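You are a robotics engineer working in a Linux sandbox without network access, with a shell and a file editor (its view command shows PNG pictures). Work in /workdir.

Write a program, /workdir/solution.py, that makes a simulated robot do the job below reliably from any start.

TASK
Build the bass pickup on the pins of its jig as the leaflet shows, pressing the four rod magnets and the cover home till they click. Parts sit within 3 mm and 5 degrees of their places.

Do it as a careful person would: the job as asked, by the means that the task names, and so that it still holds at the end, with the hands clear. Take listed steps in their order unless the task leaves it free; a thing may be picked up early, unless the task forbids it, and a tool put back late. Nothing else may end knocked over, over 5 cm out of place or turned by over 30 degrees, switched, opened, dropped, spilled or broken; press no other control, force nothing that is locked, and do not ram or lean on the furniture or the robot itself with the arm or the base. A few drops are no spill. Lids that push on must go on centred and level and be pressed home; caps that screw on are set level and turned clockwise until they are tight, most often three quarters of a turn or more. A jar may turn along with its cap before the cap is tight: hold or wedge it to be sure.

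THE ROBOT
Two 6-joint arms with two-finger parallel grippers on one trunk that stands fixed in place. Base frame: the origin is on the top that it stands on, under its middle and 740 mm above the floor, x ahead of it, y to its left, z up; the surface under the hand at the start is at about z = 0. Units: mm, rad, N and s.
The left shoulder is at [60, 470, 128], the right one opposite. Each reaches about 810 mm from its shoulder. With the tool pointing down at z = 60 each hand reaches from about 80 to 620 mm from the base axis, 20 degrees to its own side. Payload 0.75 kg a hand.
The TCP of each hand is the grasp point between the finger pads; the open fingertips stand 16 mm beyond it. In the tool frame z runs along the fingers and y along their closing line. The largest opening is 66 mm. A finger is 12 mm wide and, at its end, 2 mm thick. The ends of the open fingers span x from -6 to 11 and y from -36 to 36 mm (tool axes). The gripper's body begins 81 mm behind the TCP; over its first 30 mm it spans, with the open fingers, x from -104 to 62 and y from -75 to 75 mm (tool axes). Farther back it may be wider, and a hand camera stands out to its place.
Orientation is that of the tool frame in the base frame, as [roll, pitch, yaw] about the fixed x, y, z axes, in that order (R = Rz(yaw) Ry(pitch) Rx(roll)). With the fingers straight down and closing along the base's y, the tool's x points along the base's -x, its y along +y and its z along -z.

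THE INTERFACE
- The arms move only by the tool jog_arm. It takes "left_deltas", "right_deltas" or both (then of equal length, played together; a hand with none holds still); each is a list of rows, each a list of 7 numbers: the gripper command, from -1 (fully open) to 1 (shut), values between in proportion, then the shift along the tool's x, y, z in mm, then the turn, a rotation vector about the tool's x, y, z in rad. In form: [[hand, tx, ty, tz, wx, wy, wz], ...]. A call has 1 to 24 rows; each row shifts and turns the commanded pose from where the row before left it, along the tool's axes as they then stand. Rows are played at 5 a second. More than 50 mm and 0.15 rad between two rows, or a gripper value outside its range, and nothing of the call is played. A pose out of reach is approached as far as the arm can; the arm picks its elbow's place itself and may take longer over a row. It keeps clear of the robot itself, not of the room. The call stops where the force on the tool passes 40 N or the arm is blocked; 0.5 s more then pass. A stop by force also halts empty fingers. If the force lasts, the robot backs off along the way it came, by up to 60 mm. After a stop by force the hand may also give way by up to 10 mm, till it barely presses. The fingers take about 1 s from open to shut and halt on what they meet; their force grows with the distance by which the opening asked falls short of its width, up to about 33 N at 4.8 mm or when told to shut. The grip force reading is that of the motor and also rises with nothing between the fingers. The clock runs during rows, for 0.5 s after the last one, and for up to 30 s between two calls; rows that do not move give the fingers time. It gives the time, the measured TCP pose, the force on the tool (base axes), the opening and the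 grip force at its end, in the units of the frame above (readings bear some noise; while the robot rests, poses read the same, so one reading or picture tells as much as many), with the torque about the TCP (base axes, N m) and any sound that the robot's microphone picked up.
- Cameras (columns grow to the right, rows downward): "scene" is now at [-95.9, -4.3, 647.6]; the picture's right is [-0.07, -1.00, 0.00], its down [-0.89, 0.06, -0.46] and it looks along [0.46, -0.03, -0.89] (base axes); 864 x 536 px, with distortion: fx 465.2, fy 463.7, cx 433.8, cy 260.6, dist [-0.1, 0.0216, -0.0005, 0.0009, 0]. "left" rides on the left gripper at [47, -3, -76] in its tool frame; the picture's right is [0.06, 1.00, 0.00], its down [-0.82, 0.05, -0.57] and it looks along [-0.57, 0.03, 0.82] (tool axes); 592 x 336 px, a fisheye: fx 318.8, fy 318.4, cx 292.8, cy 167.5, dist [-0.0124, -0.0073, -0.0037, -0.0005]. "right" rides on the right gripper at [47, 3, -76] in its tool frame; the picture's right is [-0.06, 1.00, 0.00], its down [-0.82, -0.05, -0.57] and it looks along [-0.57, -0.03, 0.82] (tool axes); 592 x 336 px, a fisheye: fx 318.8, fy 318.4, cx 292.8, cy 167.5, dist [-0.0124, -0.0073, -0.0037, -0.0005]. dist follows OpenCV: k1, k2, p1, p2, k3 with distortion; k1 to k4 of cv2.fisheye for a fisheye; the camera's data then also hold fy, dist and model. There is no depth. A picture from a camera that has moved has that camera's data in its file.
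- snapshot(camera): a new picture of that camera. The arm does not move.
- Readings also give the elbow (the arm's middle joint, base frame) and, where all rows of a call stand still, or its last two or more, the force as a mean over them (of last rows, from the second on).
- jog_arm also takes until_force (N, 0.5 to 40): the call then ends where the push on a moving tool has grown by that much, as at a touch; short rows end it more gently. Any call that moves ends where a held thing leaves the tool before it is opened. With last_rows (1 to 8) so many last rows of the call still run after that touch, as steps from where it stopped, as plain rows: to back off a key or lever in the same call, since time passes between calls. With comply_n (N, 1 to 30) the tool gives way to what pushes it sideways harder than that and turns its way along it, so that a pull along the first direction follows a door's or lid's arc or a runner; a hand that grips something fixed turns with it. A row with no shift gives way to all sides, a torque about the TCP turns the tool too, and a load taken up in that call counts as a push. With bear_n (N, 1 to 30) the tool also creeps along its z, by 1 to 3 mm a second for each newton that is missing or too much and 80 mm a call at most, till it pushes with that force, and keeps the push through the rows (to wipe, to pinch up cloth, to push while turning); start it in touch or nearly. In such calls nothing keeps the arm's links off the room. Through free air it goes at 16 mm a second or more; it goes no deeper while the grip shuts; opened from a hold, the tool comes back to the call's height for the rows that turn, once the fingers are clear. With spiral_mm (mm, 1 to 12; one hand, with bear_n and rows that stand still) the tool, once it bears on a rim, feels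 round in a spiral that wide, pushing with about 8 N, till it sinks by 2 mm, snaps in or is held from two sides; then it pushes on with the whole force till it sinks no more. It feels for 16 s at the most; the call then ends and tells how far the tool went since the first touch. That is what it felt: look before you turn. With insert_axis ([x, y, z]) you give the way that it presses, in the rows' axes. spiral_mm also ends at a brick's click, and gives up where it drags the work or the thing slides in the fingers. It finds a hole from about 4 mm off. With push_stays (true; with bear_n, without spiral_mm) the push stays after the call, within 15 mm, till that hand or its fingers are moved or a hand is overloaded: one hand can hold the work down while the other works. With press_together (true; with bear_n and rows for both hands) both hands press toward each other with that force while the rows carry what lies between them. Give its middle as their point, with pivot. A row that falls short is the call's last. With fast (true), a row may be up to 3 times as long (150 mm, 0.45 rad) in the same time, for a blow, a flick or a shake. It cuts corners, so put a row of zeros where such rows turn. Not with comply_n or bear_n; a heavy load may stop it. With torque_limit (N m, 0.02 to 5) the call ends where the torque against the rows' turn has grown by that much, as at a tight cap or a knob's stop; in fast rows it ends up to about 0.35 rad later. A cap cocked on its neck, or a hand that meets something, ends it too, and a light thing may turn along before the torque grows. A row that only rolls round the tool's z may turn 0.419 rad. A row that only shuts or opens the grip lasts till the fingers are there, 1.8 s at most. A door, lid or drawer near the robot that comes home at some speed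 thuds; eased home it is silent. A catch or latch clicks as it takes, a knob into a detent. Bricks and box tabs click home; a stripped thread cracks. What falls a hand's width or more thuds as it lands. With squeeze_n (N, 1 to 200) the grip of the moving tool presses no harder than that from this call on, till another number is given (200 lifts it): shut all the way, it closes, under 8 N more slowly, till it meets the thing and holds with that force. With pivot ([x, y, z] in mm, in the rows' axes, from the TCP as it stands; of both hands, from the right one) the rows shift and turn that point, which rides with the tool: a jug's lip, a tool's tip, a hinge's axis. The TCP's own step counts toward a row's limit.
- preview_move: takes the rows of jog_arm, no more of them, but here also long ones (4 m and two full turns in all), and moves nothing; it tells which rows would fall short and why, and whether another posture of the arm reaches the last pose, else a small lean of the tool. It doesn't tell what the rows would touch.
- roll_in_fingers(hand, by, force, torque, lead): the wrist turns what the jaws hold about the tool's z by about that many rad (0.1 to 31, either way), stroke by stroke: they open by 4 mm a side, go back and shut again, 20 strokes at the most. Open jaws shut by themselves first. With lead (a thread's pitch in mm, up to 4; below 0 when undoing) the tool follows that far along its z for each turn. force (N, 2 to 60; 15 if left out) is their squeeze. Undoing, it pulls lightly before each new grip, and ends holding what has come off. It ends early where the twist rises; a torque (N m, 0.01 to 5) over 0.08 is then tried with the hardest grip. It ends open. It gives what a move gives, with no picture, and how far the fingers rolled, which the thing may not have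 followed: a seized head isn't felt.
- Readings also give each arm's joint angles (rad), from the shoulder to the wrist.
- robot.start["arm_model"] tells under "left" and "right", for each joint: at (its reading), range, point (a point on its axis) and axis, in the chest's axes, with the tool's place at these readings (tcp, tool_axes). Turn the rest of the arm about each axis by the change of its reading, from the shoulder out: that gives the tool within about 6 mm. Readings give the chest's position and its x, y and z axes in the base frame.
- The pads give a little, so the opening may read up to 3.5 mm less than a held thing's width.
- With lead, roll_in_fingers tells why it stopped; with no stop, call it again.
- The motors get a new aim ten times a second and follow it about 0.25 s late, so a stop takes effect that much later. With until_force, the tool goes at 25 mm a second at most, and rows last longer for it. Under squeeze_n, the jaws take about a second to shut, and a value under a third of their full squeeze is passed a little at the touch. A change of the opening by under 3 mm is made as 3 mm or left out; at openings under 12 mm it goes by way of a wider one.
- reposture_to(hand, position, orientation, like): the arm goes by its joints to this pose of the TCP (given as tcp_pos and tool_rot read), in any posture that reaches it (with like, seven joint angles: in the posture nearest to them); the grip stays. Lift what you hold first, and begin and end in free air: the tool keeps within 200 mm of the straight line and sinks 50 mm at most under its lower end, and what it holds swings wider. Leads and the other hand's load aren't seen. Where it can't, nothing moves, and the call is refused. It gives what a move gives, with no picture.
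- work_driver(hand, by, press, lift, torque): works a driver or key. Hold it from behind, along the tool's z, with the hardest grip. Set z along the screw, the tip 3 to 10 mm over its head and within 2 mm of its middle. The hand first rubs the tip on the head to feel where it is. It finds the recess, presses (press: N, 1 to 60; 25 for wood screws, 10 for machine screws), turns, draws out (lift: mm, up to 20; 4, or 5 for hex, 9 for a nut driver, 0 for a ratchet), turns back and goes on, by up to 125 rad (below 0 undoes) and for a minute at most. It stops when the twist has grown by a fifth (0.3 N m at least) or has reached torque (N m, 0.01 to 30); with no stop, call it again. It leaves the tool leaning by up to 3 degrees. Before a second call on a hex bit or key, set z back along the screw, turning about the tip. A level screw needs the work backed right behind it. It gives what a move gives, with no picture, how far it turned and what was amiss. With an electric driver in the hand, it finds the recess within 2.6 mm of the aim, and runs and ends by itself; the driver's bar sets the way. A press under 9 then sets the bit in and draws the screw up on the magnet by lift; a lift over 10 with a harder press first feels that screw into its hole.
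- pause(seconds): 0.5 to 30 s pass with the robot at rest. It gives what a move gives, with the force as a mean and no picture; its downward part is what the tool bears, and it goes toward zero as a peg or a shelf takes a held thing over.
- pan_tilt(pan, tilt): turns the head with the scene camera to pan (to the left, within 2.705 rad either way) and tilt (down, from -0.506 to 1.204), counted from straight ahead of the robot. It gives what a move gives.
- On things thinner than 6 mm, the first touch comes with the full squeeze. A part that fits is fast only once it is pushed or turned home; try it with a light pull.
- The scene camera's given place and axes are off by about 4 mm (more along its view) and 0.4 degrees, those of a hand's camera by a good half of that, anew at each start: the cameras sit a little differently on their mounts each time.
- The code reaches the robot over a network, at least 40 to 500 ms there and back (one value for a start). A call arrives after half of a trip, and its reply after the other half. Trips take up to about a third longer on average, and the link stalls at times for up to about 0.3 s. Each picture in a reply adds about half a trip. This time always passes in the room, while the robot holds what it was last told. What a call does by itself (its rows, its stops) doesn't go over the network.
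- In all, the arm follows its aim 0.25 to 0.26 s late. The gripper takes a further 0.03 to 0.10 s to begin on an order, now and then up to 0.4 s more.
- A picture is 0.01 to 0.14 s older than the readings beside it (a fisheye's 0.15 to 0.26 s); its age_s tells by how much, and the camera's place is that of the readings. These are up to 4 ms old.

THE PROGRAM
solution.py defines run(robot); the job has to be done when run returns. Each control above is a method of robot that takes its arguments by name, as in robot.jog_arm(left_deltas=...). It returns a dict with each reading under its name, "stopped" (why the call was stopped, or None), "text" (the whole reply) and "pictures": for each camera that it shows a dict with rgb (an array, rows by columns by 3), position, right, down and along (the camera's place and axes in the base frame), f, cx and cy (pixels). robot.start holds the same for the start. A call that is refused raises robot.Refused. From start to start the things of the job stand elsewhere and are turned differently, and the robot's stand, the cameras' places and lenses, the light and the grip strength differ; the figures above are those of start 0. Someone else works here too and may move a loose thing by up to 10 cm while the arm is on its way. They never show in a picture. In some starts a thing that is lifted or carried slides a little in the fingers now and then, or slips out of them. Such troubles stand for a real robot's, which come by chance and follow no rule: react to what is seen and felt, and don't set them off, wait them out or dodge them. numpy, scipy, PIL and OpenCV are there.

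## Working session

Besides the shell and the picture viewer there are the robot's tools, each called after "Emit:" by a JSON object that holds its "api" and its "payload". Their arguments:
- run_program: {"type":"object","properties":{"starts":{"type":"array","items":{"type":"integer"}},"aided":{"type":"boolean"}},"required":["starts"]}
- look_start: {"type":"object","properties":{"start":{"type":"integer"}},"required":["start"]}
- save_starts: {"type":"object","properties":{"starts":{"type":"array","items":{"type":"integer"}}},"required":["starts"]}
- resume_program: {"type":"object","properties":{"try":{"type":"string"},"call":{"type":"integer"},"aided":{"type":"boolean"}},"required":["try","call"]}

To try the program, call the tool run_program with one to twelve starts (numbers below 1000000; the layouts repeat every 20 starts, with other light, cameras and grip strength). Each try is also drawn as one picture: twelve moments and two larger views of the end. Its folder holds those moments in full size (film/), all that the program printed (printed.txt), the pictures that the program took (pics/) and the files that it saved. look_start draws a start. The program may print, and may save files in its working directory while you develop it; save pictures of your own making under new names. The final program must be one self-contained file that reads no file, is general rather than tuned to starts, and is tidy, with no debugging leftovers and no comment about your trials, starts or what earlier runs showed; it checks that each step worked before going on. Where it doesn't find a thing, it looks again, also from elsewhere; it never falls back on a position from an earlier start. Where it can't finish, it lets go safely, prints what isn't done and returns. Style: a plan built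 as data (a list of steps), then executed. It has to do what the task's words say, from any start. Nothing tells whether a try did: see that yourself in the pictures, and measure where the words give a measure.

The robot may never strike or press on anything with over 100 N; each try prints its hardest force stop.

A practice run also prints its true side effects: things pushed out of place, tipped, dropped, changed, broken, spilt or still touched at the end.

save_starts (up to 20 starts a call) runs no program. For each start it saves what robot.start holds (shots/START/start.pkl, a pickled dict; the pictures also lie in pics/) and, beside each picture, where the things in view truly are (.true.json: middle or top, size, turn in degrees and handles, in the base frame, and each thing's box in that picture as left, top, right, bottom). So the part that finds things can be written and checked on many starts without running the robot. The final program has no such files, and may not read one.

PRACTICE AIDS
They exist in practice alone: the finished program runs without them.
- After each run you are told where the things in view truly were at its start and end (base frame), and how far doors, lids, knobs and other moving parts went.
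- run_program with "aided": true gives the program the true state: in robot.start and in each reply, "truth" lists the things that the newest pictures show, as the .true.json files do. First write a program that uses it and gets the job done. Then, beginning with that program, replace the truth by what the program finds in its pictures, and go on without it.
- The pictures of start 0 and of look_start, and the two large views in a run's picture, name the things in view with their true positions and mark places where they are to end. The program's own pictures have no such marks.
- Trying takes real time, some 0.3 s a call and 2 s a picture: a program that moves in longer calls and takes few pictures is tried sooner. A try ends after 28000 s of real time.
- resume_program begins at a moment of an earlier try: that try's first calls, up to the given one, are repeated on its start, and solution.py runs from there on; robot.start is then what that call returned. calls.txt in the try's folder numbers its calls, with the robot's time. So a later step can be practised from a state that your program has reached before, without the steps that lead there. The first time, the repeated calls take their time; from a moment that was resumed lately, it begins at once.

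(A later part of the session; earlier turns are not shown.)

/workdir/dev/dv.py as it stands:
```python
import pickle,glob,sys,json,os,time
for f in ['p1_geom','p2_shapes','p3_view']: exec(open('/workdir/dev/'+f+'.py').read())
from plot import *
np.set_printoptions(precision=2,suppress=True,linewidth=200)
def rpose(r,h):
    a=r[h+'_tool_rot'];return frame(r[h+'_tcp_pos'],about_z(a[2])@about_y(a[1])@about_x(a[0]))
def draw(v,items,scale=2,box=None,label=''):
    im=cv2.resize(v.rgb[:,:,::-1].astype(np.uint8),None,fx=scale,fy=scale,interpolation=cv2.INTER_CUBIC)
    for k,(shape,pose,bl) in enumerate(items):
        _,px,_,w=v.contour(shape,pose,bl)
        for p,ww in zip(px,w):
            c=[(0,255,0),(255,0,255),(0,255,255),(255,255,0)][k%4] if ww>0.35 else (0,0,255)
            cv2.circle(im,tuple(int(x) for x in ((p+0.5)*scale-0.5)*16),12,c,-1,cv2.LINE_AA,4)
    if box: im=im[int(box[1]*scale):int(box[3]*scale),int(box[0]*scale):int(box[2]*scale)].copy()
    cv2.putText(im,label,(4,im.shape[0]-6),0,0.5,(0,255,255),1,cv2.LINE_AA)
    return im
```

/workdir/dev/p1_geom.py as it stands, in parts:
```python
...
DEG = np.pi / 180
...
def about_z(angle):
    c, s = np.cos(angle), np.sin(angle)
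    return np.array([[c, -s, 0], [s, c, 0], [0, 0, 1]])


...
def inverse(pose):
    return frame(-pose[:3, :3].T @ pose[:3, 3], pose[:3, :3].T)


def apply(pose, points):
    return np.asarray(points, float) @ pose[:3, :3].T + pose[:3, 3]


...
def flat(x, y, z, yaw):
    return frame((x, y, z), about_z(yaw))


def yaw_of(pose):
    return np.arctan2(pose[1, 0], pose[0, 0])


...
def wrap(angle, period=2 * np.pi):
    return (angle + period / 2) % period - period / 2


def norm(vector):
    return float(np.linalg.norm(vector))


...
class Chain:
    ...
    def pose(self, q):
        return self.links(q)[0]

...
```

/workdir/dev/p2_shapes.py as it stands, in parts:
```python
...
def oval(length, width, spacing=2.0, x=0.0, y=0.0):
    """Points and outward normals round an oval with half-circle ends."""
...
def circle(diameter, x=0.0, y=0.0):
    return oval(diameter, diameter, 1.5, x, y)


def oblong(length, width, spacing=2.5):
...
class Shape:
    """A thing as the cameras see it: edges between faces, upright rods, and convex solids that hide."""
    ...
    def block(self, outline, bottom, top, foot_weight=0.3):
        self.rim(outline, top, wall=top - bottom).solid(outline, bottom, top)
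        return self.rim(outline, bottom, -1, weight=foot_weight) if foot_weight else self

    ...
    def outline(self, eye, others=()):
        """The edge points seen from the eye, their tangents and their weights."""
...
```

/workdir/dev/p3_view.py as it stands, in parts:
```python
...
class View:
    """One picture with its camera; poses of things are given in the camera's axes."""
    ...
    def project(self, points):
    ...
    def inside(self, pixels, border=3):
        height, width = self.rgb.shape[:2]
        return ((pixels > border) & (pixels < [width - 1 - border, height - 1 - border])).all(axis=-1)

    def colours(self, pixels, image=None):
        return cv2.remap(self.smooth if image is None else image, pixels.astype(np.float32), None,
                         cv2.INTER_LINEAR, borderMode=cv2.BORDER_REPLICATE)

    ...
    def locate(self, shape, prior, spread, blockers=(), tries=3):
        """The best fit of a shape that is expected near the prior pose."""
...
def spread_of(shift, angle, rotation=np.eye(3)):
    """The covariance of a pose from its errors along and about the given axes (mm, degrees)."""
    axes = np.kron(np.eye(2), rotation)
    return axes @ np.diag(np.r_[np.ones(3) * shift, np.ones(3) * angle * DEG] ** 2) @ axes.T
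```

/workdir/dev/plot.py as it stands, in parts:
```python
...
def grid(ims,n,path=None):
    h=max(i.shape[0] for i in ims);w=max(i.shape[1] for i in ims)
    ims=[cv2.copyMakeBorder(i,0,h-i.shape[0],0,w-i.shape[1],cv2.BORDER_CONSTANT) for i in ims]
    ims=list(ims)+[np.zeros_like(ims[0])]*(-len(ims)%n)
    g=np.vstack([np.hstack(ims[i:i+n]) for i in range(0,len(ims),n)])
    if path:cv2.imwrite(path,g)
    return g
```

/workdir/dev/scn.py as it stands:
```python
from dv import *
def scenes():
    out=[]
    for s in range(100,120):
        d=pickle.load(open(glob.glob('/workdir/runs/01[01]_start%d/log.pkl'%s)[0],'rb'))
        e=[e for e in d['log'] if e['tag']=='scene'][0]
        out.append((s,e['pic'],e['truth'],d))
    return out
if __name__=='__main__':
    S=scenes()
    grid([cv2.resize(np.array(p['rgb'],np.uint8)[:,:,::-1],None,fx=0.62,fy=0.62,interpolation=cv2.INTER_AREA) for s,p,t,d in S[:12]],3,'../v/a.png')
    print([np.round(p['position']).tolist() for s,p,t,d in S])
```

View /workdir/v/a.png

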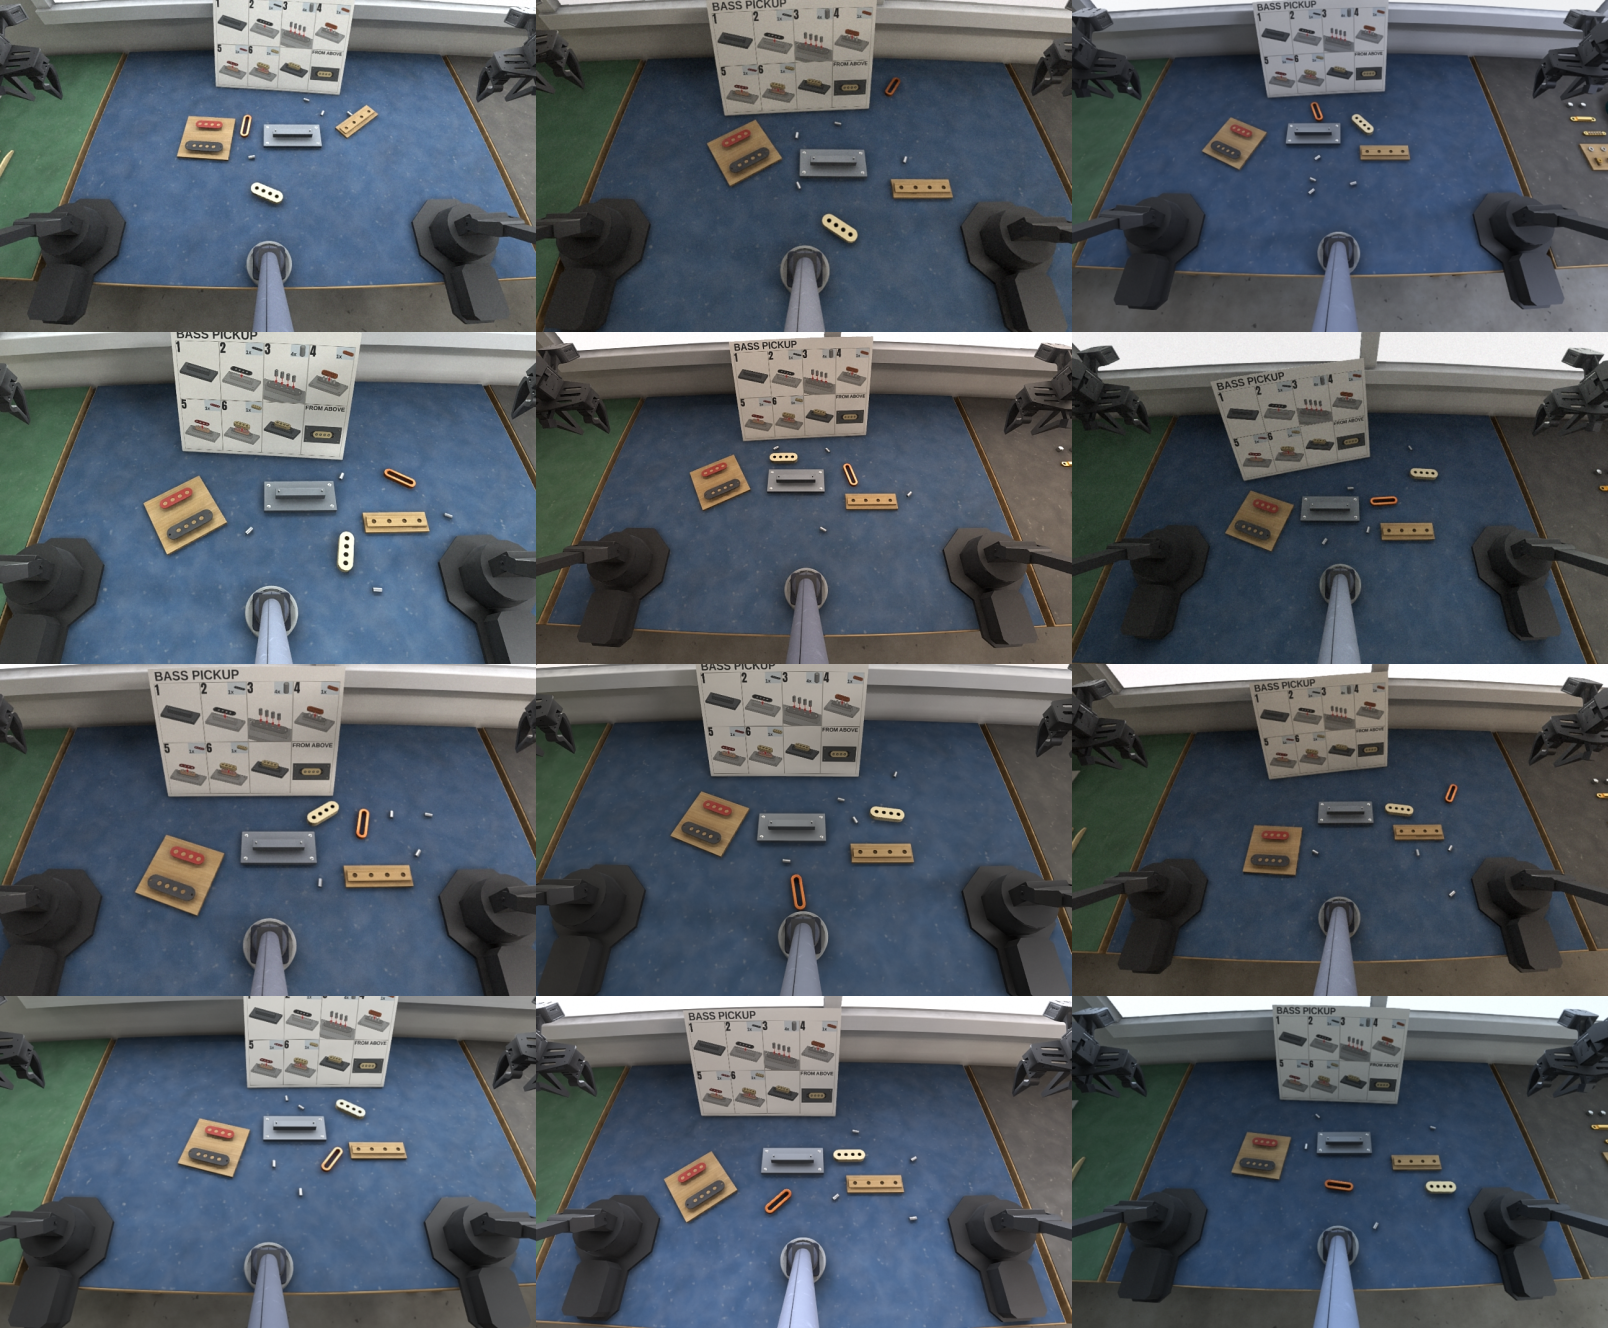

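```bash
cd /workdir/dev; cat > t_col.py <<'EOF'
from scn import *
S=scenes()
def rect(v,z,step=2.):
    g=np.stack(np.meshgrid(np.arange(-20,640,step),np.arange(-540,540,step),[z],indexing='ij'),-1)[:,:,0]
    return g,v.colours(v.project(apply(inverse(v.pose),g)),v.rgb)
C={};ims=[];crops=[]
for s,p,tr,d in S:
    v=View(p);g,im=rect(v,0)
    mat=np.median(im[50:220,100:440].reshape(-1,3),0)
    L=np.log((im+4)/(mat+4));F=np.stack([L.mean(2),L[...,0]-L[...,2],L[...,1]-(L[...,0]+L[...,2])/2],-1)
    print(s,mat,F[50:220,100:440].reshape(-1,3).std(0) if 0 else '',round(p['f']),end=' | ')
    row=[]
    for t in tr:
        if t['name']=='rod magnet':
            u=v.project(apply(inverse(v.pose),np.array(t['centre'])));row.append(cv2.resize(cv2.getRectSubPix(v.rgb[:,:,::-1].astype(np.uint8),(28,28),tuple(map(float,u))),None,fx=4,fy=4,interpolation=cv2.INTER_CUBIC))
    crops.append(np.hstack(row[:4]))
    for name,lo,hi,rel in[('red',0,0,0)]:pass
    for t in tr:
        n=t['name']
        if n in('leaflet','short tone bar') or t['centre'][1]>500 or t['centre'][1]<-560:continue
        g,im=rect(v,t['foot_top_z'][1]);L=np.log((im+4)/(mat+4));F=np.stack([L.mean(2),L[...,0]-L[...,2],L[...,1]-(L[...,0]+L[...,2])/2],-1)
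        loc=apply(inverse(flat(*t['centre'],t['yaw']*DEG)),g);a,b=np.abs(loc[...,0]),np.abs(loc[...,1]);l,w=t['size'][:2]
        m={'copper coil':(a<30)&(b>6)&(b<11),'ribbed parts board':(a<65)&(b<12),'rod magnet':(a<4)&(b<7)}.get(n,(a<l/2-10)&(b>6)&(b<w/2-2))
        f=F[m]
        if n in('copper coil','rod magnet'): f=f[f[:,1]>np.median(f[:,1])]
        C.setdefault(n,[]).append(np.median(f,0))
print()
for n,c in C.items():
    c=np.array(c);print(n,len(c),np.median(c,0),c.std(0),c.min(0),c.max(0))
grid(crops,3,'../v/a.png')
EOF
python3 t_col.py
```

```text
100 [ 87.7  112.88 145.57]  426 | 101 [57.19 71.5  87.94]  461 | 102 [ 59.1   77.44 106.3 ]  403 | 103 [ 80.18 104.81 129.92]  499 | 104 [ 74.35  85.86 101.56]  407 | 105 [45.42 57.11 68.03]  390 | 106 [ 69.23  84.41 102.91]  506 | 107 [59.55 73.97 91.  ]  477 | 108 [50.6  62.81 76.67]  389 | 109 [ 82.88 106.1  137.45]  466 | 110 [ 72.75  90.39 114.22]  432 | 111 [47.16 65.97 88.6 ]  387 | 112 [41.12 52.9  68.34]  407 | 113 [56.03 72.91 91.41]  408 | 114 [ 81.59  96.63 121.  ]  416 | 115 [ 62.    79.71 103.  ]  485 | 116 [51.32 64.32 81.09]  435 | 117 [ 70.44  93.15 122.59]  388 | 118 [ 80.78 104.75 135.92]  459 | 119 [ 93.03 116.66 143.97]  482 | 
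long bobbin plate 20 [-0.18  0.45 -0.01] [0.08 0.11 0.01] [-0.26  0.39 -0.02] [0.11 0.77 0.04]
copper coil 20 [0.29 1.27 0.03] [0.63 0.51 0.04] [-1.22  0.31 -0.1 ] [0.71 2.45 0.1 ]
short bobbin plate 20 [ 0.01  1.26 -0.29] [0.12 0.1  0.12] [-0.08  1.01 -0.36] [ 0.35  1.34 -0.  ]
rod magnet 80 [ 0.61  0.35 -0.01] [0.37 0.13 0.01] [-0.45 -0.02 -0.02] [1.   0.58 0.01]
oval pickup cover 20 [0.85 0.66 0.06] [0.17 0.09 0.02] [0.31 0.42 0.02] [0.97 0.75 0.09]
magnet rack 20 [0.48 0.93 0.06] [0.05 0.04 0.01] [0.32 0.83 0.05] [0.57 1.   0.08]
ribbed parts board 20 [0.42 0.96 0.06] [0.03 0.03 0.01] [0.37 0.91 0.05] [0.48 1.   0.08]
```

View /workdir/v/a.png

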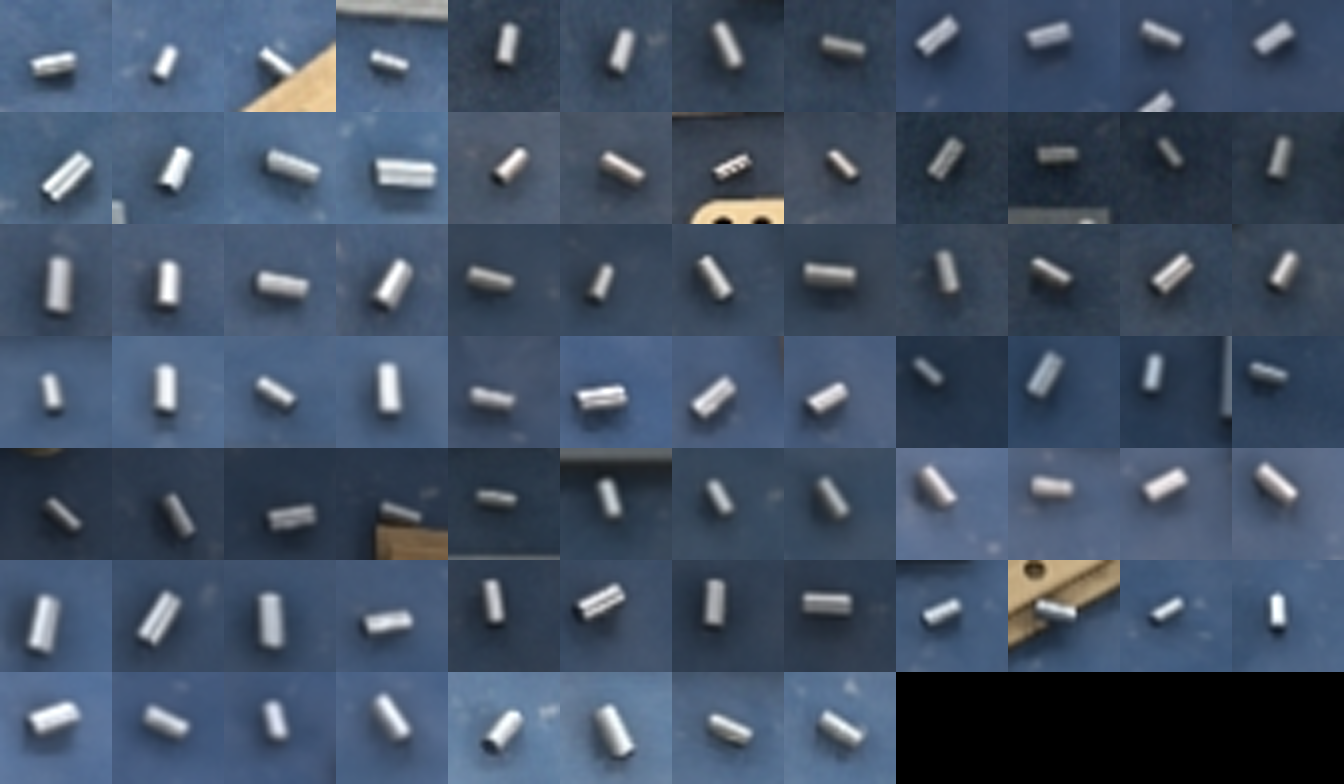

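```bash
cd /workdir/dev; cat > t1.py <<'EOF'
from dv import *
d=pickle.load(open('../runs/009_start4/log.pkl','rb'))
P=[e for e in d['log'] if 'pic' in e and e['tag']=='magnet rack'];M=[e for e in d['log'] if 'pic' in e and e['tag']=='rod magnet']
ims=[np.array(e['pic']['rgb'],np.uint8)[:,:,::-1] for e in [P[0],P[3],P[4],M[1],M[2],M[4]]]
grid(ims,3,'../v/a.png')
EOF
python3 t1.py
```

```text
(no output)
```

View /workdir/v/a.png

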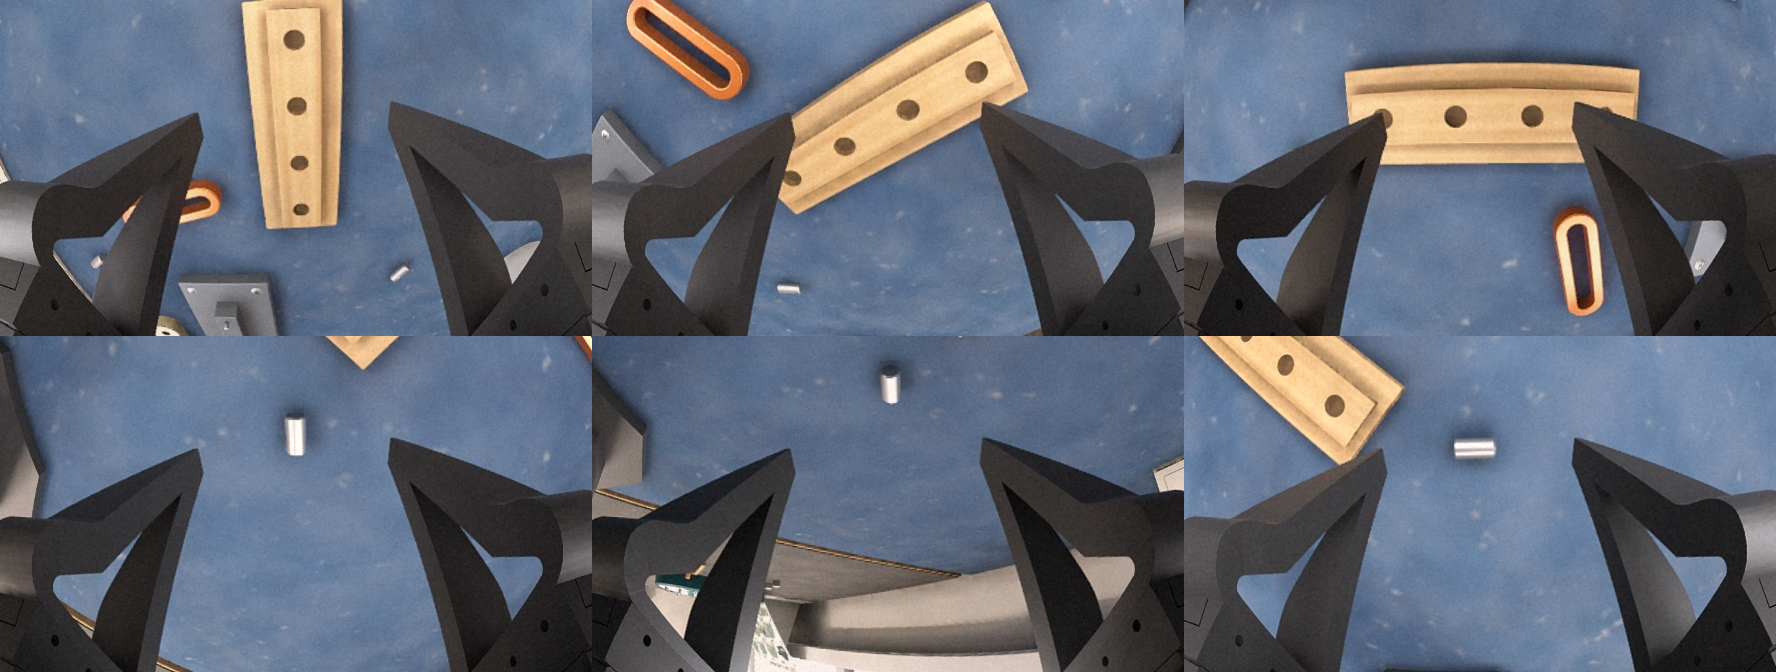

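View /workdir/v/leaf.png

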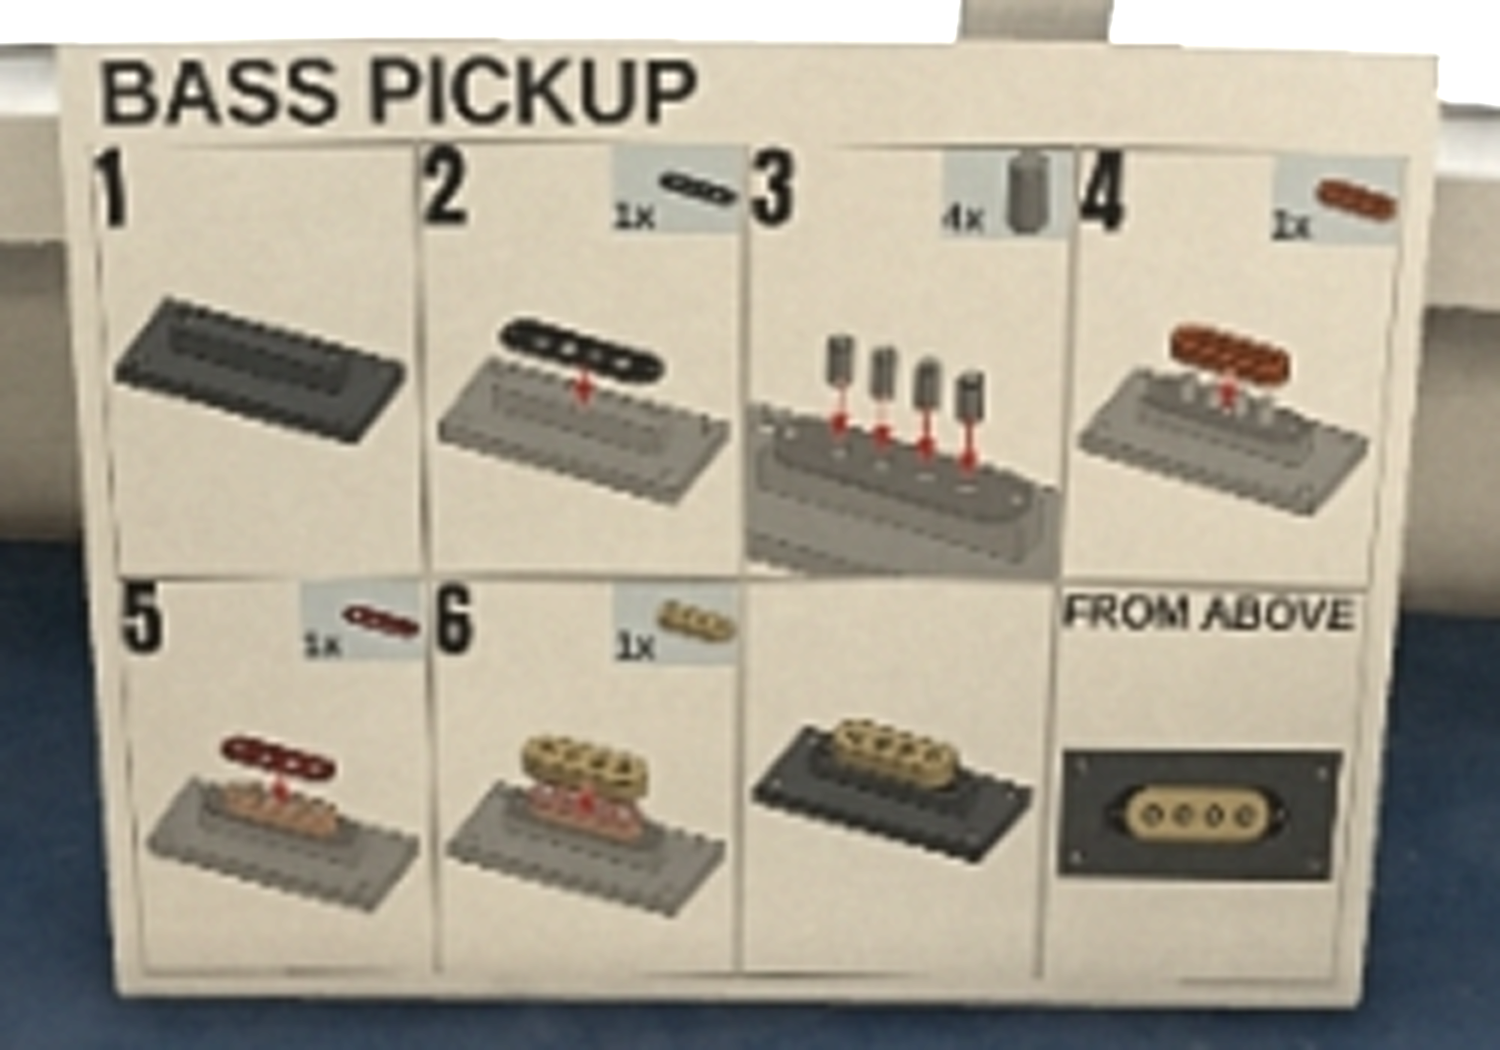

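```bash
cd /workdir/dev; cat > p4_parts.py <<'EOF'


# ---------------------------------------------------------------- the things on the bench

PITCH = 19.0
HOLES = [(k - 1.5) * PITCH for k in range(4)]
PINS = [-50.0, 50.0]
BAR_TOP = 30.0
MAGNET_WIDTH, MAGNET_LENGTH = 9.5, 19.0


class Kind:
    """A flat-topped thing, its origin under its middle and x along its length.

    Its paint is its brightness, warmth and greenness against the mat's, with a tolerance for each."""

    def __init__(self, name, size, paint, rounded=True, holes=()):
        self.name, self.paint, self.holes = name, np.array(paint), holes
        self.length, self.width, self.height = size
        self.outline = (oval if rounded else oblong)(self.length, self.width)
        self.shape = Shape().block(self.outline, 0, self.height)
        for hole in holes:
            self.shape.rim(hole, self.height, hole=True, wall=2)


def row_of_holes(diameter):
    return [circle(diameter, x) for x in HOLES]


WOOD = [(0.45, 0.95, 0.06), (0.25, 0.2, 0.1)]
LONG_PLATE = Kind("long plate", (112, 32, 2), [(-0.2, 0.45, 0), (0.25, 0.18, 0.1)],
                  holes=row_of_holes(9.5) + [circle(4.3, x) for x in PINS])
SHORT_PLATE = Kind("short plate", (83, 26, 2), [(0, 1.3, -0.32), (0.3, 0.35, 0.14)], holes=row_of_holes(9.9))
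COIL = Kind("coil", (82, 24.8, 11), [(0.3, 1.6, 0), (0.5, 0.4, 0.14)], holes=[oval(69, 11.8)])
COVER = Kind("cover", (88.7, 31.8, 15), [(0.9, 0.66, 0.06), (0.25, 0.16, 0.1)], holes=row_of_holes(10.2))
BOARD = Kind("parts board", (150, 150, 12), WOOD, rounded=False)
RACK = Kind("magnet rack", (150, 50, 8), WOOD, rounded=False)
RACK.shape.block(oblong(136, 26), 8, 13, 0)
LEAFLET = Kind("leaflet", (420, 16, 0), [(0.7, 0.5, 0.03), (0.3, 0.2, 0.1)], rounded=False)

JIG = Kind("jig", (169.6, 79.6, 11.9), [(0.2, 0.25, 0), (0.45, 0.13, 0.08)], rounded=False)
JIG.shape.block(oblong(115.4, 19.8), JIG.height, BAR_TOP, 0)
for pin in PINS:
    JIG.shape.rod(3.8, pin, 0, BAR_TOP + 0.5, BAR_TOP + 6)
    for side in (-29, 29):
        JIG.shape.rim(circle(8.6, np.sign(pin) * 74, side), JIG.height + 0.3, weight=0.5)

MAGNET = Kind("magnet", (MAGNET_LENGTH, MAGNET_WIDTH - 1.5, 6), [(0.75, 0.4, 0), (0.4, 0.17, 0.08)], rounded=False)
EOF
cat > p5_chart.py <<'EOF'


class Chart:
    """A picture laid out on the bench, as seen from above, in which things are sought by paint and outline."""

    STEP = 2.0

    def __init__(self, view, camera, bounds):
        self.view, self.camera = view, camera
        self.grid = np.stack(np.meshgrid(*[np.arange(*span, self.STEP) for span in bounds], indexing="ij"), axis=-1)
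        colours, seen = self.colours(0.0)
        blue = seen & (colours[..., 2] > 1.12 * colours[..., 0]) & (colours[..., 2] > colours[..., 1])
        self.mat = np.median(colours[blue if blue.sum() > 500 else seen].reshape(-1, 3), axis=0)

    def colours(self, height):
        points = apply(inverse(self.camera), np.dstack([self.grid, np.full(self.grid.shape[:2], height)]))
        pixels = self.view.project(points)
        return self.view.colours(pixels, self.view.rgb) + 4, self.view.inside(pixels, 0) & (points[..., 2] > 0)

    def likeness(self, paint, height):
        colours, seen = self.colours(height)
        tones = np.log(colours / self.mat) @ np.array([[1 / 3, 1, -0.5], [1 / 3, 0, 1], [1 / 3, -1, -0.5]])
        return (seen / (1 + (((tones - paint[0]) / paint[1]) ** 2).sum(axis=2) ** 2 / 9)).astype(np.float32)

    def stencil(self, kind, yaw):
        """Weights that sum to one on the thing's face and to minus one round about it."""
        half = int(np.hypot(kind.length, kind.width) / 2 / self.STEP) + 7
        fine = np.zeros((3 * (2 * half + 1),) * 2, np.uint8)
        for (points, _), value in [(kind.outline, 255)] + [(hole, 0) for hole in kind.holes]:
            corners = (points @ about_z(yaw)[:2, :2].T / self.STEP + half) * 3 + 1
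            cv2.fillConvexPoly(fine, cv2.convexHull(np.int32(corners[:, ::-1] * 16)), value, cv2.LINE_8, 4)
        face = cv2.resize(fine, None, fx=1 / 3, fy=1 / 3, interpolation=cv2.INTER_AREA) / 255
        around = (ndimage.distance_transform_edt(face < 0.5) < 4.5) & (face < 0.1)
        return np.float32(face / face.sum() - around / around.sum())

    def candidates(self, kind, base=0.0, count=4, yaws=np.arange(0, 180, 7.5) * DEG):
        """The best scores and poses for a thing that lies on something of the given height."""
        likeness = self.likeness(kind.paint, base + kind.height)
        scores = np.array([cv2.filter2D(likeness, -1, self.stencil(kind, yaw), borderType=cv2.BORDER_CONSTANT)
                           for yaw in yaws])
        best = scores.max(axis=0)
        peaks = np.argwhere((best == ndimage.maximum_filter(best, 9)) & (best > 0.1))
        peaks = sorted(map(tuple, peaks), key=lambda at: -best[at])[:count]
        return [(float(best[at]), flat(*self.grid[at], base, yaws[scores[:, at[0], at[1]].argmax()])) for at in peaks]
EOF
sed -i "s/\['p1_geom','p2_shapes','p3_view'\]/['p1_geom','p2_shapes','p3_view','p4_parts','p5_chart']/" dv.py
cat > t_find.py <<'EOF'
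from scn import *
NM={'long bobbin plate':(LONG_PLATE,16),'short bobbin plate':(SHORT_PLATE,16),'copper coil':(COIL,0),'oval pickup cover':(COVER,0),'ribbed parts board':(BOARD,0),'magnet rack':(RACK,0)}
for s,p,tr,d in scenes():
    t0=time.time();v=View(p);ch=Chart(v,v.pose,[(0,680),(-520,520)]);T={t['name']:t for t in tr}
    o='%d'%s
    for n,(k,b) in NM.items():
        c=ch.candidates(k,b,6);t=T[n];e=[norm(P[:2,3]-t['centre'][:2]) for sc,P in c]
        far=[sc for (sc,P),x in zip(c,e) if x>40]
        o+=' |%s %.2f/%.2f %2.0f %+2.0f'%(n[:2],c[0][0],far[0] if far else 0,e[0],wrap(yaw_of(c[0][1])/DEG-t['yaw'],90 if k is BOARD else 180))
    c=ch.candidates(JIG,0,6);o+=' |J %.2f/%.2f'%(c[0][0],max([0]+[sc for sc,P in c if norm(P[:2,3]-c[0][1][:2,3])>90]))+str(c[0][1][:2,3])+'%.0f'%(yaw_of(c[0][1])/DEG)
    c=ch.candidates(MAGNET,0,12,np.arange(0,180,15)*DEG);M=[t for t in tr if t['name']=='rod magnet']
    o+=' |M '+' '.join('%.0f%s'%(sc*100,'*' if min(norm(P[:2,3]-t['centre'][:2]) for t in M)<12 else '') for sc,P in c[:7])
    print(o,'%.1fs'%(time.time()-t0))
EOF
python3 t_find.py
```

```text
100 |lo 0.78/0.51  4 -4 |sh 0.77/0.00  6 -4 |co 0.22/0.14  7 -0 |ov 0.84/0.32  4 +2 |ri 0.61/0.40  8 -4 |ma 0.85/0.58  7 -2 |J 0.32/0.29[364. -68.]90 |M 77* 74* 73* 68* 65 63 59 1.5s
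101 |lo 0.80/0.50  3 -3 |sh 0.77/0.36  4 -3 |co 0.74/0.20  4 +2 |ov 0.89/0.44  2 -2 |ri 0.62/0.37  1 -3 |ma 0.80/0.61  3 +0 |J 0.32/0.29[  84. -320.]0 |M 77* 76* 75* 71* 62 57 56 1.4s
102 |lo 0.76/0.48 11 +4 |sh 0.74/0.34 11 +4 |co 0.72/0.18 11 -4 |ov 0.89/0.38 12 -2 |ri 0.62/0.41  7 +4 |ma 0.84/0.61 10 +0 |J 0.31/0.25[ 40. -18.]90 |M 83* 81 78* 71 61 61 57 1.4s
103 |lo 0.81/0.51  6 -1 |sh 0.80/0.00  8 -1 |co 0.53/0.18  4 +1 |ov 0.88/0.37  4 +2 |ri 0.67/0.42  9 -1 |ma 0.84/0.61  4 +0 |J 0.37/0.28[268. -72.]90 |M 80* 78* 76* 72* 67 65 62 1.4s
104 |lo 0.78/0.48  2 +2 |sh 0.79/0.00  3 +2 |co 0.28/0.18  1 +0 |ov 0.90/0.31  1 +0 |ri 0.64/0.40  6 +2 |ma 0.79/0.60  2 +0 |J 0.27/0.27[ 40. -10.]90 |M 79* 72* 71* 67* 66 65 55 1.4s
105 |lo 0.77/0.51  5 -4 |sh 0.77/0.36  6 -4 |co 0.60/0.16  6 -4 |ov 0.78/0.50  7 +4 |ri 0.62/0.42  4 -4 |ma 0.73/0.61  3 +0 |J 0.29/0.28[40. -8.]90 |M 83* 81* 80* 74* 60 58 58 1.4s
106 |lo 0.78/0.54  4 -4 |sh 0.76/0.37  5 +4 |co 0.48/0.16  4 -1 |ov 0.86/0.38  4 -3 |ri 0.65/0.38  6 +4 |ma 0.80/0.63  4 +0 |J 0.40/0.28[218. -22.]90 |M 78* 76* 74* 71* 65 62 59 1.4s
107 |lo 0.81/0.50  2 -0 |sh 0.81/0.00  2 -0 |co 0.83/0.18  4 -2 |ov 0.88/0.38  7 +0 |ri 0.69/0.39  2 -0 |ma 0.85/0.64  6 +0 |J 0.34/0.31[270.  34.]90 |M 74* 71* 70* 65* 62 61 56 1.5s
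108 |lo 0.77/0.48  6 +3 |sh 0.75/0.34  7 +3 |co 0.61/0.17  6 +0 |ov 0.89/0.49  6 +0 |ri 0.58/0.40  5 +3 |ma 0.79/0.58  3 +0 |J 0.30/0.29[38.  0.]90 |M 79* 77* 72* 72* 64 61 59 1.5s
109 |lo 0.82/0.48  0 +0 |sh 0.80/0.00  2 +0 |co 0.26/0.15  4 +0 |ov 0.82/0.46  4 +2 |ri 0.67/0.41  3 +0 |ma 0.81/0.60  4 +0 |J 0.30/0.28[40. 14.]90 |M 74* 74* 74* 71* 58 55 54 1.5s
110 |lo 0.81/0.55  6 +0 |sh 0.79/0.35  8 +0 |co 0.79/0.16  5 +1 |ov 0.90/0.36  7 -1 |ri 0.68/0.41  7 +0 |ma 0.83/0.61  7 +0 |J 0.41/0.31[266.  34.]90 |M 79* 79* 79* 76* 68 65 57 1.5s
111 |lo 0.82/0.48 13 +0 |sh 0.77/0.35 16 +0 |co 0.78/0.17 12 +2 |ov 0.84/0.38 11 +1 |ri 0.63/0.41 13 +0 |ma 0.83/0.59 11 +0 |J 0.38/0.35[328. -12.]90 |M 83 82* 81 75 67 62 61 1.5s
112 |lo 0.82/0.59  9 +0 |sh 0.81/0.36 10 +0 |co 0.81/0.19  7 +2 |ov 0.87/0.40  9 +2 |ri 0.69/0.42 12 +0 |ma 0.79/0.62  7 -2 |J 0.41/0.26[264.  26.]90 |M 76* 70* 67* 67* 64 62 51 1.5s
113 |lo 0.79/0.48  3 -2 |sh 0.77/0.00  3 -2 |co 0.73/0.21  4 +4 |ov 0.84/0.41  5 +2 |ri 0.65/0.41  2 -2 |ma 0.78/0.60  4 +0 |J 0.39/0.30[ 594. -480.]0 |M 84* 79* 77* 74* 66 63 60 1.5s
114 |lo 0.81/0.47 11 +0 |sh 0.78/0.36 10 +0 |co 0.82/0.15  9 +0 |ov 0.85/0.38 11 +2 |ri 0.68/0.48  9 +0 |ma 0.84/0.60  7 +0 |J 0.34/0.26[40.  2.]90 |M 81* 76* 73* 73* 63 59 58 1.5s
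115 |lo 0.81/0.54  3 -3 |sh 0.78/0.00  2 -3 |co 0.77/0.16  2 -2 |ov 0.85/0.41  7 +3 |ri 0.69/0.45  3 -3 |ma 0.83/0.64  6 +0 |J 0.42/0.28[268. -18.]90 |M 80* 77* 77* 77* 67 62 59 1.5s
116 |lo 0.81/0.50  6 -1 |sh 0.77/0.34  6 -1 |co 0.75/0.19  6 +0 |ov 0.89/0.57  8 -1 |ri 0.66/0.40  3 -1 |ma 0.78/0.62  6 +0 |J 0.32/0.32[326. -16.]90 |M 78* 77* 73* 70* 62 57 55 1.4s
117 |lo 0.82/0.46  6 +2 |sh 0.82/0.34  6 +2 |co 0.69/0.15  6 -1 |ov 0.91/0.39  4 -0 |ri 0.67/0.42  6 +2 |ma 0.82/0.60  4 +0 |J 0.30/0.29[372.  34.]90 |M 76* 76* 74* 65* 63 61 59 1.5s
118 |lo 0.77/0.48  4 +2 |sh 0.78/0.00  1 +2 |co 0.61/0.16  3 -4 |ov 0.86/0.40  4 -4 |ri 0.65/0.40  2 +2 |ma 0.86/0.60  2 +0 |J 0.39/0.26[322. -20.]90 |M 83* 82* 76* 72* 63 58 57 1.5s
119 |lo 0.83/0.51  1 +0 |sh 0.80/0.00  1 +0 |co 0.25/0.14  3 +0 |ov 0.62/0.35  1 -2 |ri 0.69/0.44  3 +0 |ma 0.80/0.63  3 +0 |J 0.27/0.25[ 38. -26.]90 |M 71* 70* 69* 69* 64 57 56 1.5s
```

```bash
cd /workdir/dev; cat > t2.py <<'EOF'
from scn import *
ims=[]
for s,p,tr,d in scenes():
    v=View(p);ch=Chart(v,v.pose,[(150,450),(-220,220)]);T={t['name']:t for t in tr}
    c=ch.candidates(JIG,0,8);best=None
    for sc,P in c:
        pr=inverse(v.pose)@P;f=v.locate(JIG.shape,pr,spread_of([6,6,1],[.2,.2,4],v.pose[:3,:3].T))
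        if best is None or f.match>best[0].match: best=(f,sc)
    W=v.pose@best[0].pose
    col,_=ch.colours(12);tones=np.log(col/ch.mat)@np.array([[1/3,1,-.5],[1/3,0,1],[1/3,-1,-.5]])
    loc=apply(inverse(W),np.dstack([ch.grid,np.full(ch.grid.shape[:2],12)]));a,b=np.abs(loc[...,0]),np.abs(loc[...,1])
    m=(a<80)&(b<36)&(b>20);o=(a<105)&(b<60)&((a>90)|(b>46))
    print(s,'%.2f %.2f'%(best[0].match,best[1]),W[:3,3],'%.1f'%(yaw_of(W)/DEG),'jig',np.median(tones[m],0),tones[m].std(0),'mat',np.median(tones[o],0))
    t=T['copper coil'];u=v.project(apply(inverse(v.pose),np.array(t['centre'])));u2=v.project(best[0].pose[:3,3])
    ims.append(np.vstack([cv2.resize(cv2.getRectSubPix(v.rgb[:,:,::-1].astype(np.uint8),(130,66),tuple(map(float,x))),None,fx=2,fy=2,interpolation=cv2.INTER_CUBIC) for x in(u,u2)]))
grid(ims,5,'../v/a.png')
EOF
python3 t2.py
```

```text
100 0.83 0.39 [364.83 -68.59  -0.27] 89.6 jig [0.52 0.39 0.  ] [0.12 0.02 0.01] mat [-0.05  0.01  0.  ]
101 0.84 0.24 [272.15 -70.69   0.14] 89.6 jig [ 0.54  0.39 -0.  ] [0.14 0.02 0.01] mat [-0.05  0.01 -0.  ]
102 0.86 0.34 [378.99  86.7   -0.11] 90.1 jig [0.45 0.4  0.01] [0.14 0.02 0.  ] mat [-0.17  0.01  0.  ]
103 0.90 0.42 [267.31 -72.7   -0.23] 90.5 jig [ 0.43  0.38 -0.  ] [0.13 0.02 0.01] mat [-0.03 -0.   -0.  ]
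104 0.85 0.37 [319.77  27.92  -0.22] 90.1 jig [0.51 0.39 0.01] [0.12 0.01 0.01] mat [-0.1   0.01  0.  ]
105 0.81 0.24 [224.67  33.34   0.2 ] 90.0 jig [0.51 0.41 0.01] [0.14 0.02 0.01] mat [-0.08  0.01  0.  ]
106 0.81 0.40 [217.46 -21.75  -0.37] 90.0 jig [ 0.48  0.37 -0.  ] [0.13 0.02 0.01] mat [-0.01  0.    0.  ]
107 0.70 0.35 [270.47  32.87  -0.21] 90.0 jig [0.5 0.4 0. ] [0.14 0.01 0.  ] mat [-0.05  0.01 -0.  ]
108 0.81 0.33 [323.88 -14.81   0.15] 90.3 jig [ 0.47  0.36 -0.  ] [0.18 0.02 0.01] mat [-0.09  0.   -0.  ]
109 0.82 0.32 [368.55 -67.75  -0.3 ] 89.9 jig [0.52 0.4  0.  ] [0.1  0.01 0.  ] mat [-0.05  0.01 -0.  ]
110 0.78 0.41 [265.93  34.94  -0.31] 90.1 jig [0.63 0.34 0.  ] [0.15 0.02 0.  ] mat [-0.02 -0.02 -0.  ]
111 0.83 0.32 [329.32  -9.87   0.13] 90.1 jig [ 0.48  0.37 -0.  ] [0.16 0.02 0.  ] mat [-0.13  0.    0.  ]
112 0.80 0.40 [262.97  26.44  -0.32] 90.0 jig [0.47 0.39 0.  ] [0.14 0.02 0.01] mat [-0.1 -0.   0. ]
113 0.42 0.27 [388.13 -66.45  -0.56] 89.6 jig [-0.12  0.38 -0.  ] [0.27 0.18 0.01] mat [-0.1   0.05 -0.  ]
114 0.89 0.31 [328.94 -15.07  -0.09] 89.8 jig [0.53 0.38 0.01] [0.15 0.01 0.  ] mat [-0.08  0.01 -0.  ]
115 0.82 0.47 [267.82 -17.56  -0.43] 89.6 jig [0.48 0.37 0.  ] [0.13 0.02 0.  ] mat [-0.05 -0.01  0.  ]
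116 0.83 0.35 [324.75 -15.09  -0.34] 89.7 jig [ 0.45  0.38 -0.  ] [0.16 0.02 0.  ] mat [-0.11  0.01 -0.  ]
117 0.89 0.39 [370.93  35.91  -0.08] 90.5 jig [0.5  0.38 0.  ] [0.13 0.02 0.  ] mat [-0.08  0.   -0.  ]
118 0.87 0.44 [322.57 -20.1   -0.14] 90.0 jig [ 0.36  0.36 -0.  ] [0.15 0.02 0.01] mat [-0.12 -0.   -0.  ]
119 0.86 0.33 [318.52 -69.97  -0.38] 89.9 jig [0.53 0.4  0.01] [0.1  0.01 0.  ] mat [-0.05  0.01  0.  ]
```

View /workdir/v/a.png

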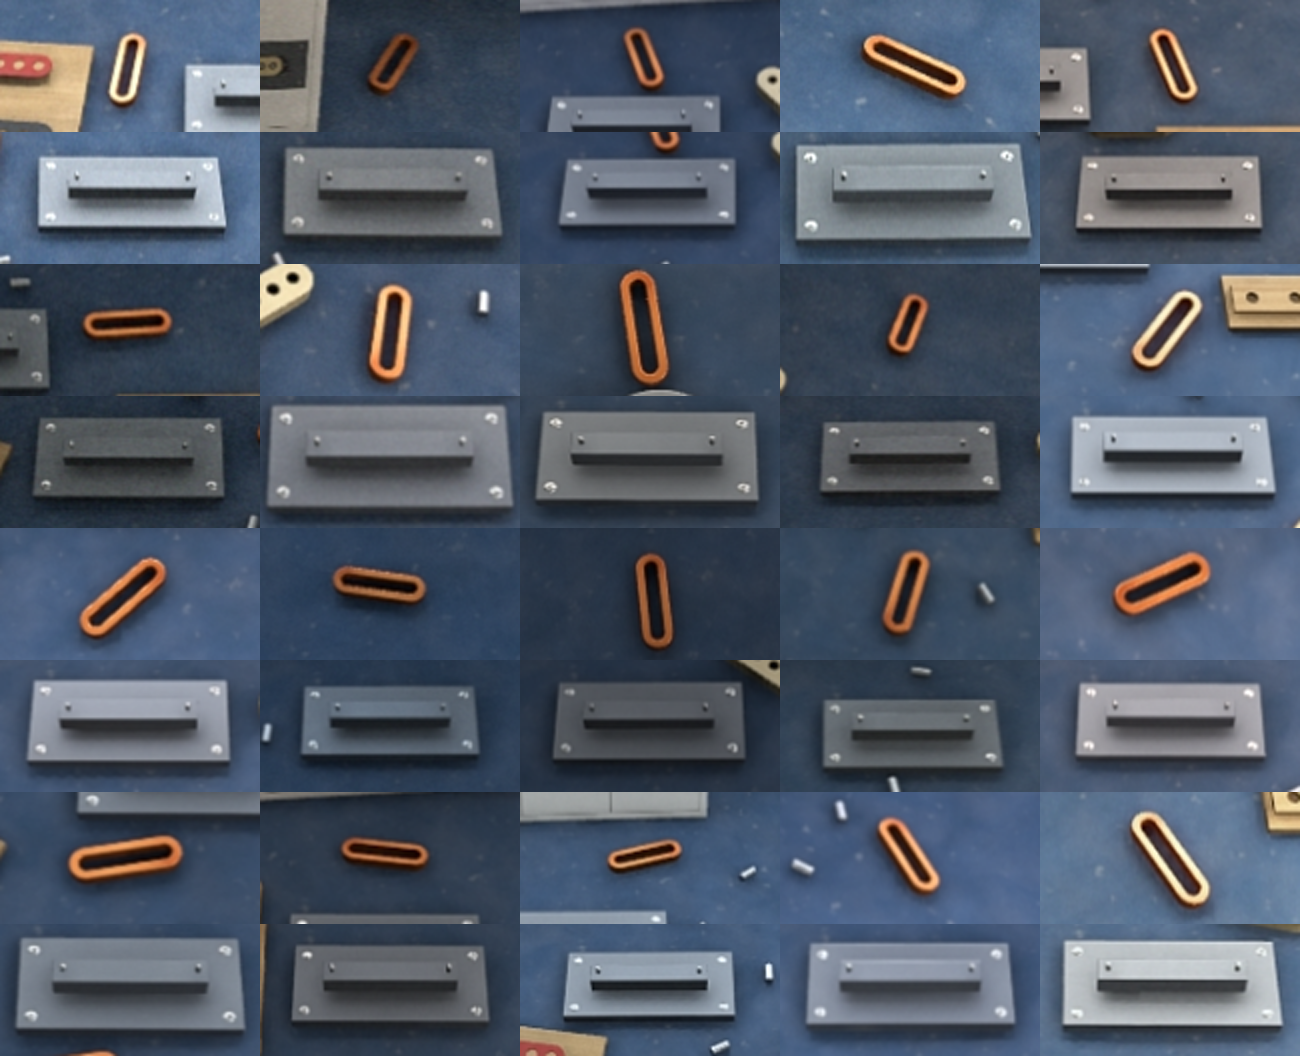

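```bash
cd /workdir/dev; cat an5.py; for r in 004 005 006 007; do echo == $r; ls ../runs/${r}_start0; head -c 300 ../runs/${r}_start0/printed.txt; sed -n '30,32p' ../runs/${r}_start0/calls.txt | cut -c1-250; done; python3 -c "
import pickle,collections
for r in ['005','006','007']:
    try:
        d=pickle.load(open('../runs/%s_start0/log.pkl'%r,'rb'));L=d['log'] if isinstance(d,dict) else d
        print(r,collections.Counter(e.get('tag') for e in L))
    except Exception as e: print(r,e)
"
```

```text
import pickle,numpy as np,sys
np.set_printoptions(precision=0,suppress=True,linewidth=200)
std=None
for run in ['008_start0','008_start2']:
    d=pickle.load(open('../runs/'+run+'/log.pkl','rb'));last=0
    for n,e in enumerate(d['log']):
        if 'pic' in e: continue
        r=e['r'];h=e['h']
        if std is None: std=set(r)|{'right joints allow a turn about the tool\'s z of','right_mean force','left_mean force'}
        err=np.array(r[h+'_tcp_pos'])-e['p']
        ex={k:v for k,v in r.items() if k not in std}
        if abs(np.linalg.norm(err)-last)>14 or ex or r['stopped']: print(run,n,e['tag'],e['p'],err,r[h+'_joint angles'],r[h+'_ft_force'],r['stopped'],ex)
        last=np.linalg.norm(err)
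== 004
calls.txt
film
film.png
log.pkl
pics
printed.txt
solution.py
30 30.5 s jog_arm
31 31.5 s jog_arm
32 32.5 s jog_arm
== 005
calls.txt
film
film.png
pics
printed.txt
solution.py
Traceback (most recent call last):
  File "solution.py", line 81, in run
    r=robo30 24.9 s jog_arm
31 25.7 s jog_arm
32 26.5 s jog_arm
== 006
calls.txt
film
film.png
log.pkl
pics
printed.txt
solution.py
30 24.9 s jog_arm
31 25.6 s jog_arm
32 26.4 s jog_arm
== 007
calls.txt
film
film.png
log.pkl
pics
printed.txt
solution.py
30 31.0 s jog_arm
31 31.9 s jog_arm
32 32.9 s jog_arm
005 [Errno 2] No such file or directory: '../runs/005_start0/log.pkl'
006 Counter({'j0': 48, 'j1': 48, 'j2': 48, 'j3': 48, 'j4': 48, 'j5': 48, 'out': 24, 'back': 24, 'dith0': 8, 'dith1': 8, 'dith2': 8, 'go': 1})
007 Counter({'j0': 40, 'j1': 40, 'j2': 40, 'j3': 40, 'j4': 40, 'j5': 40, 'go': 1})
```

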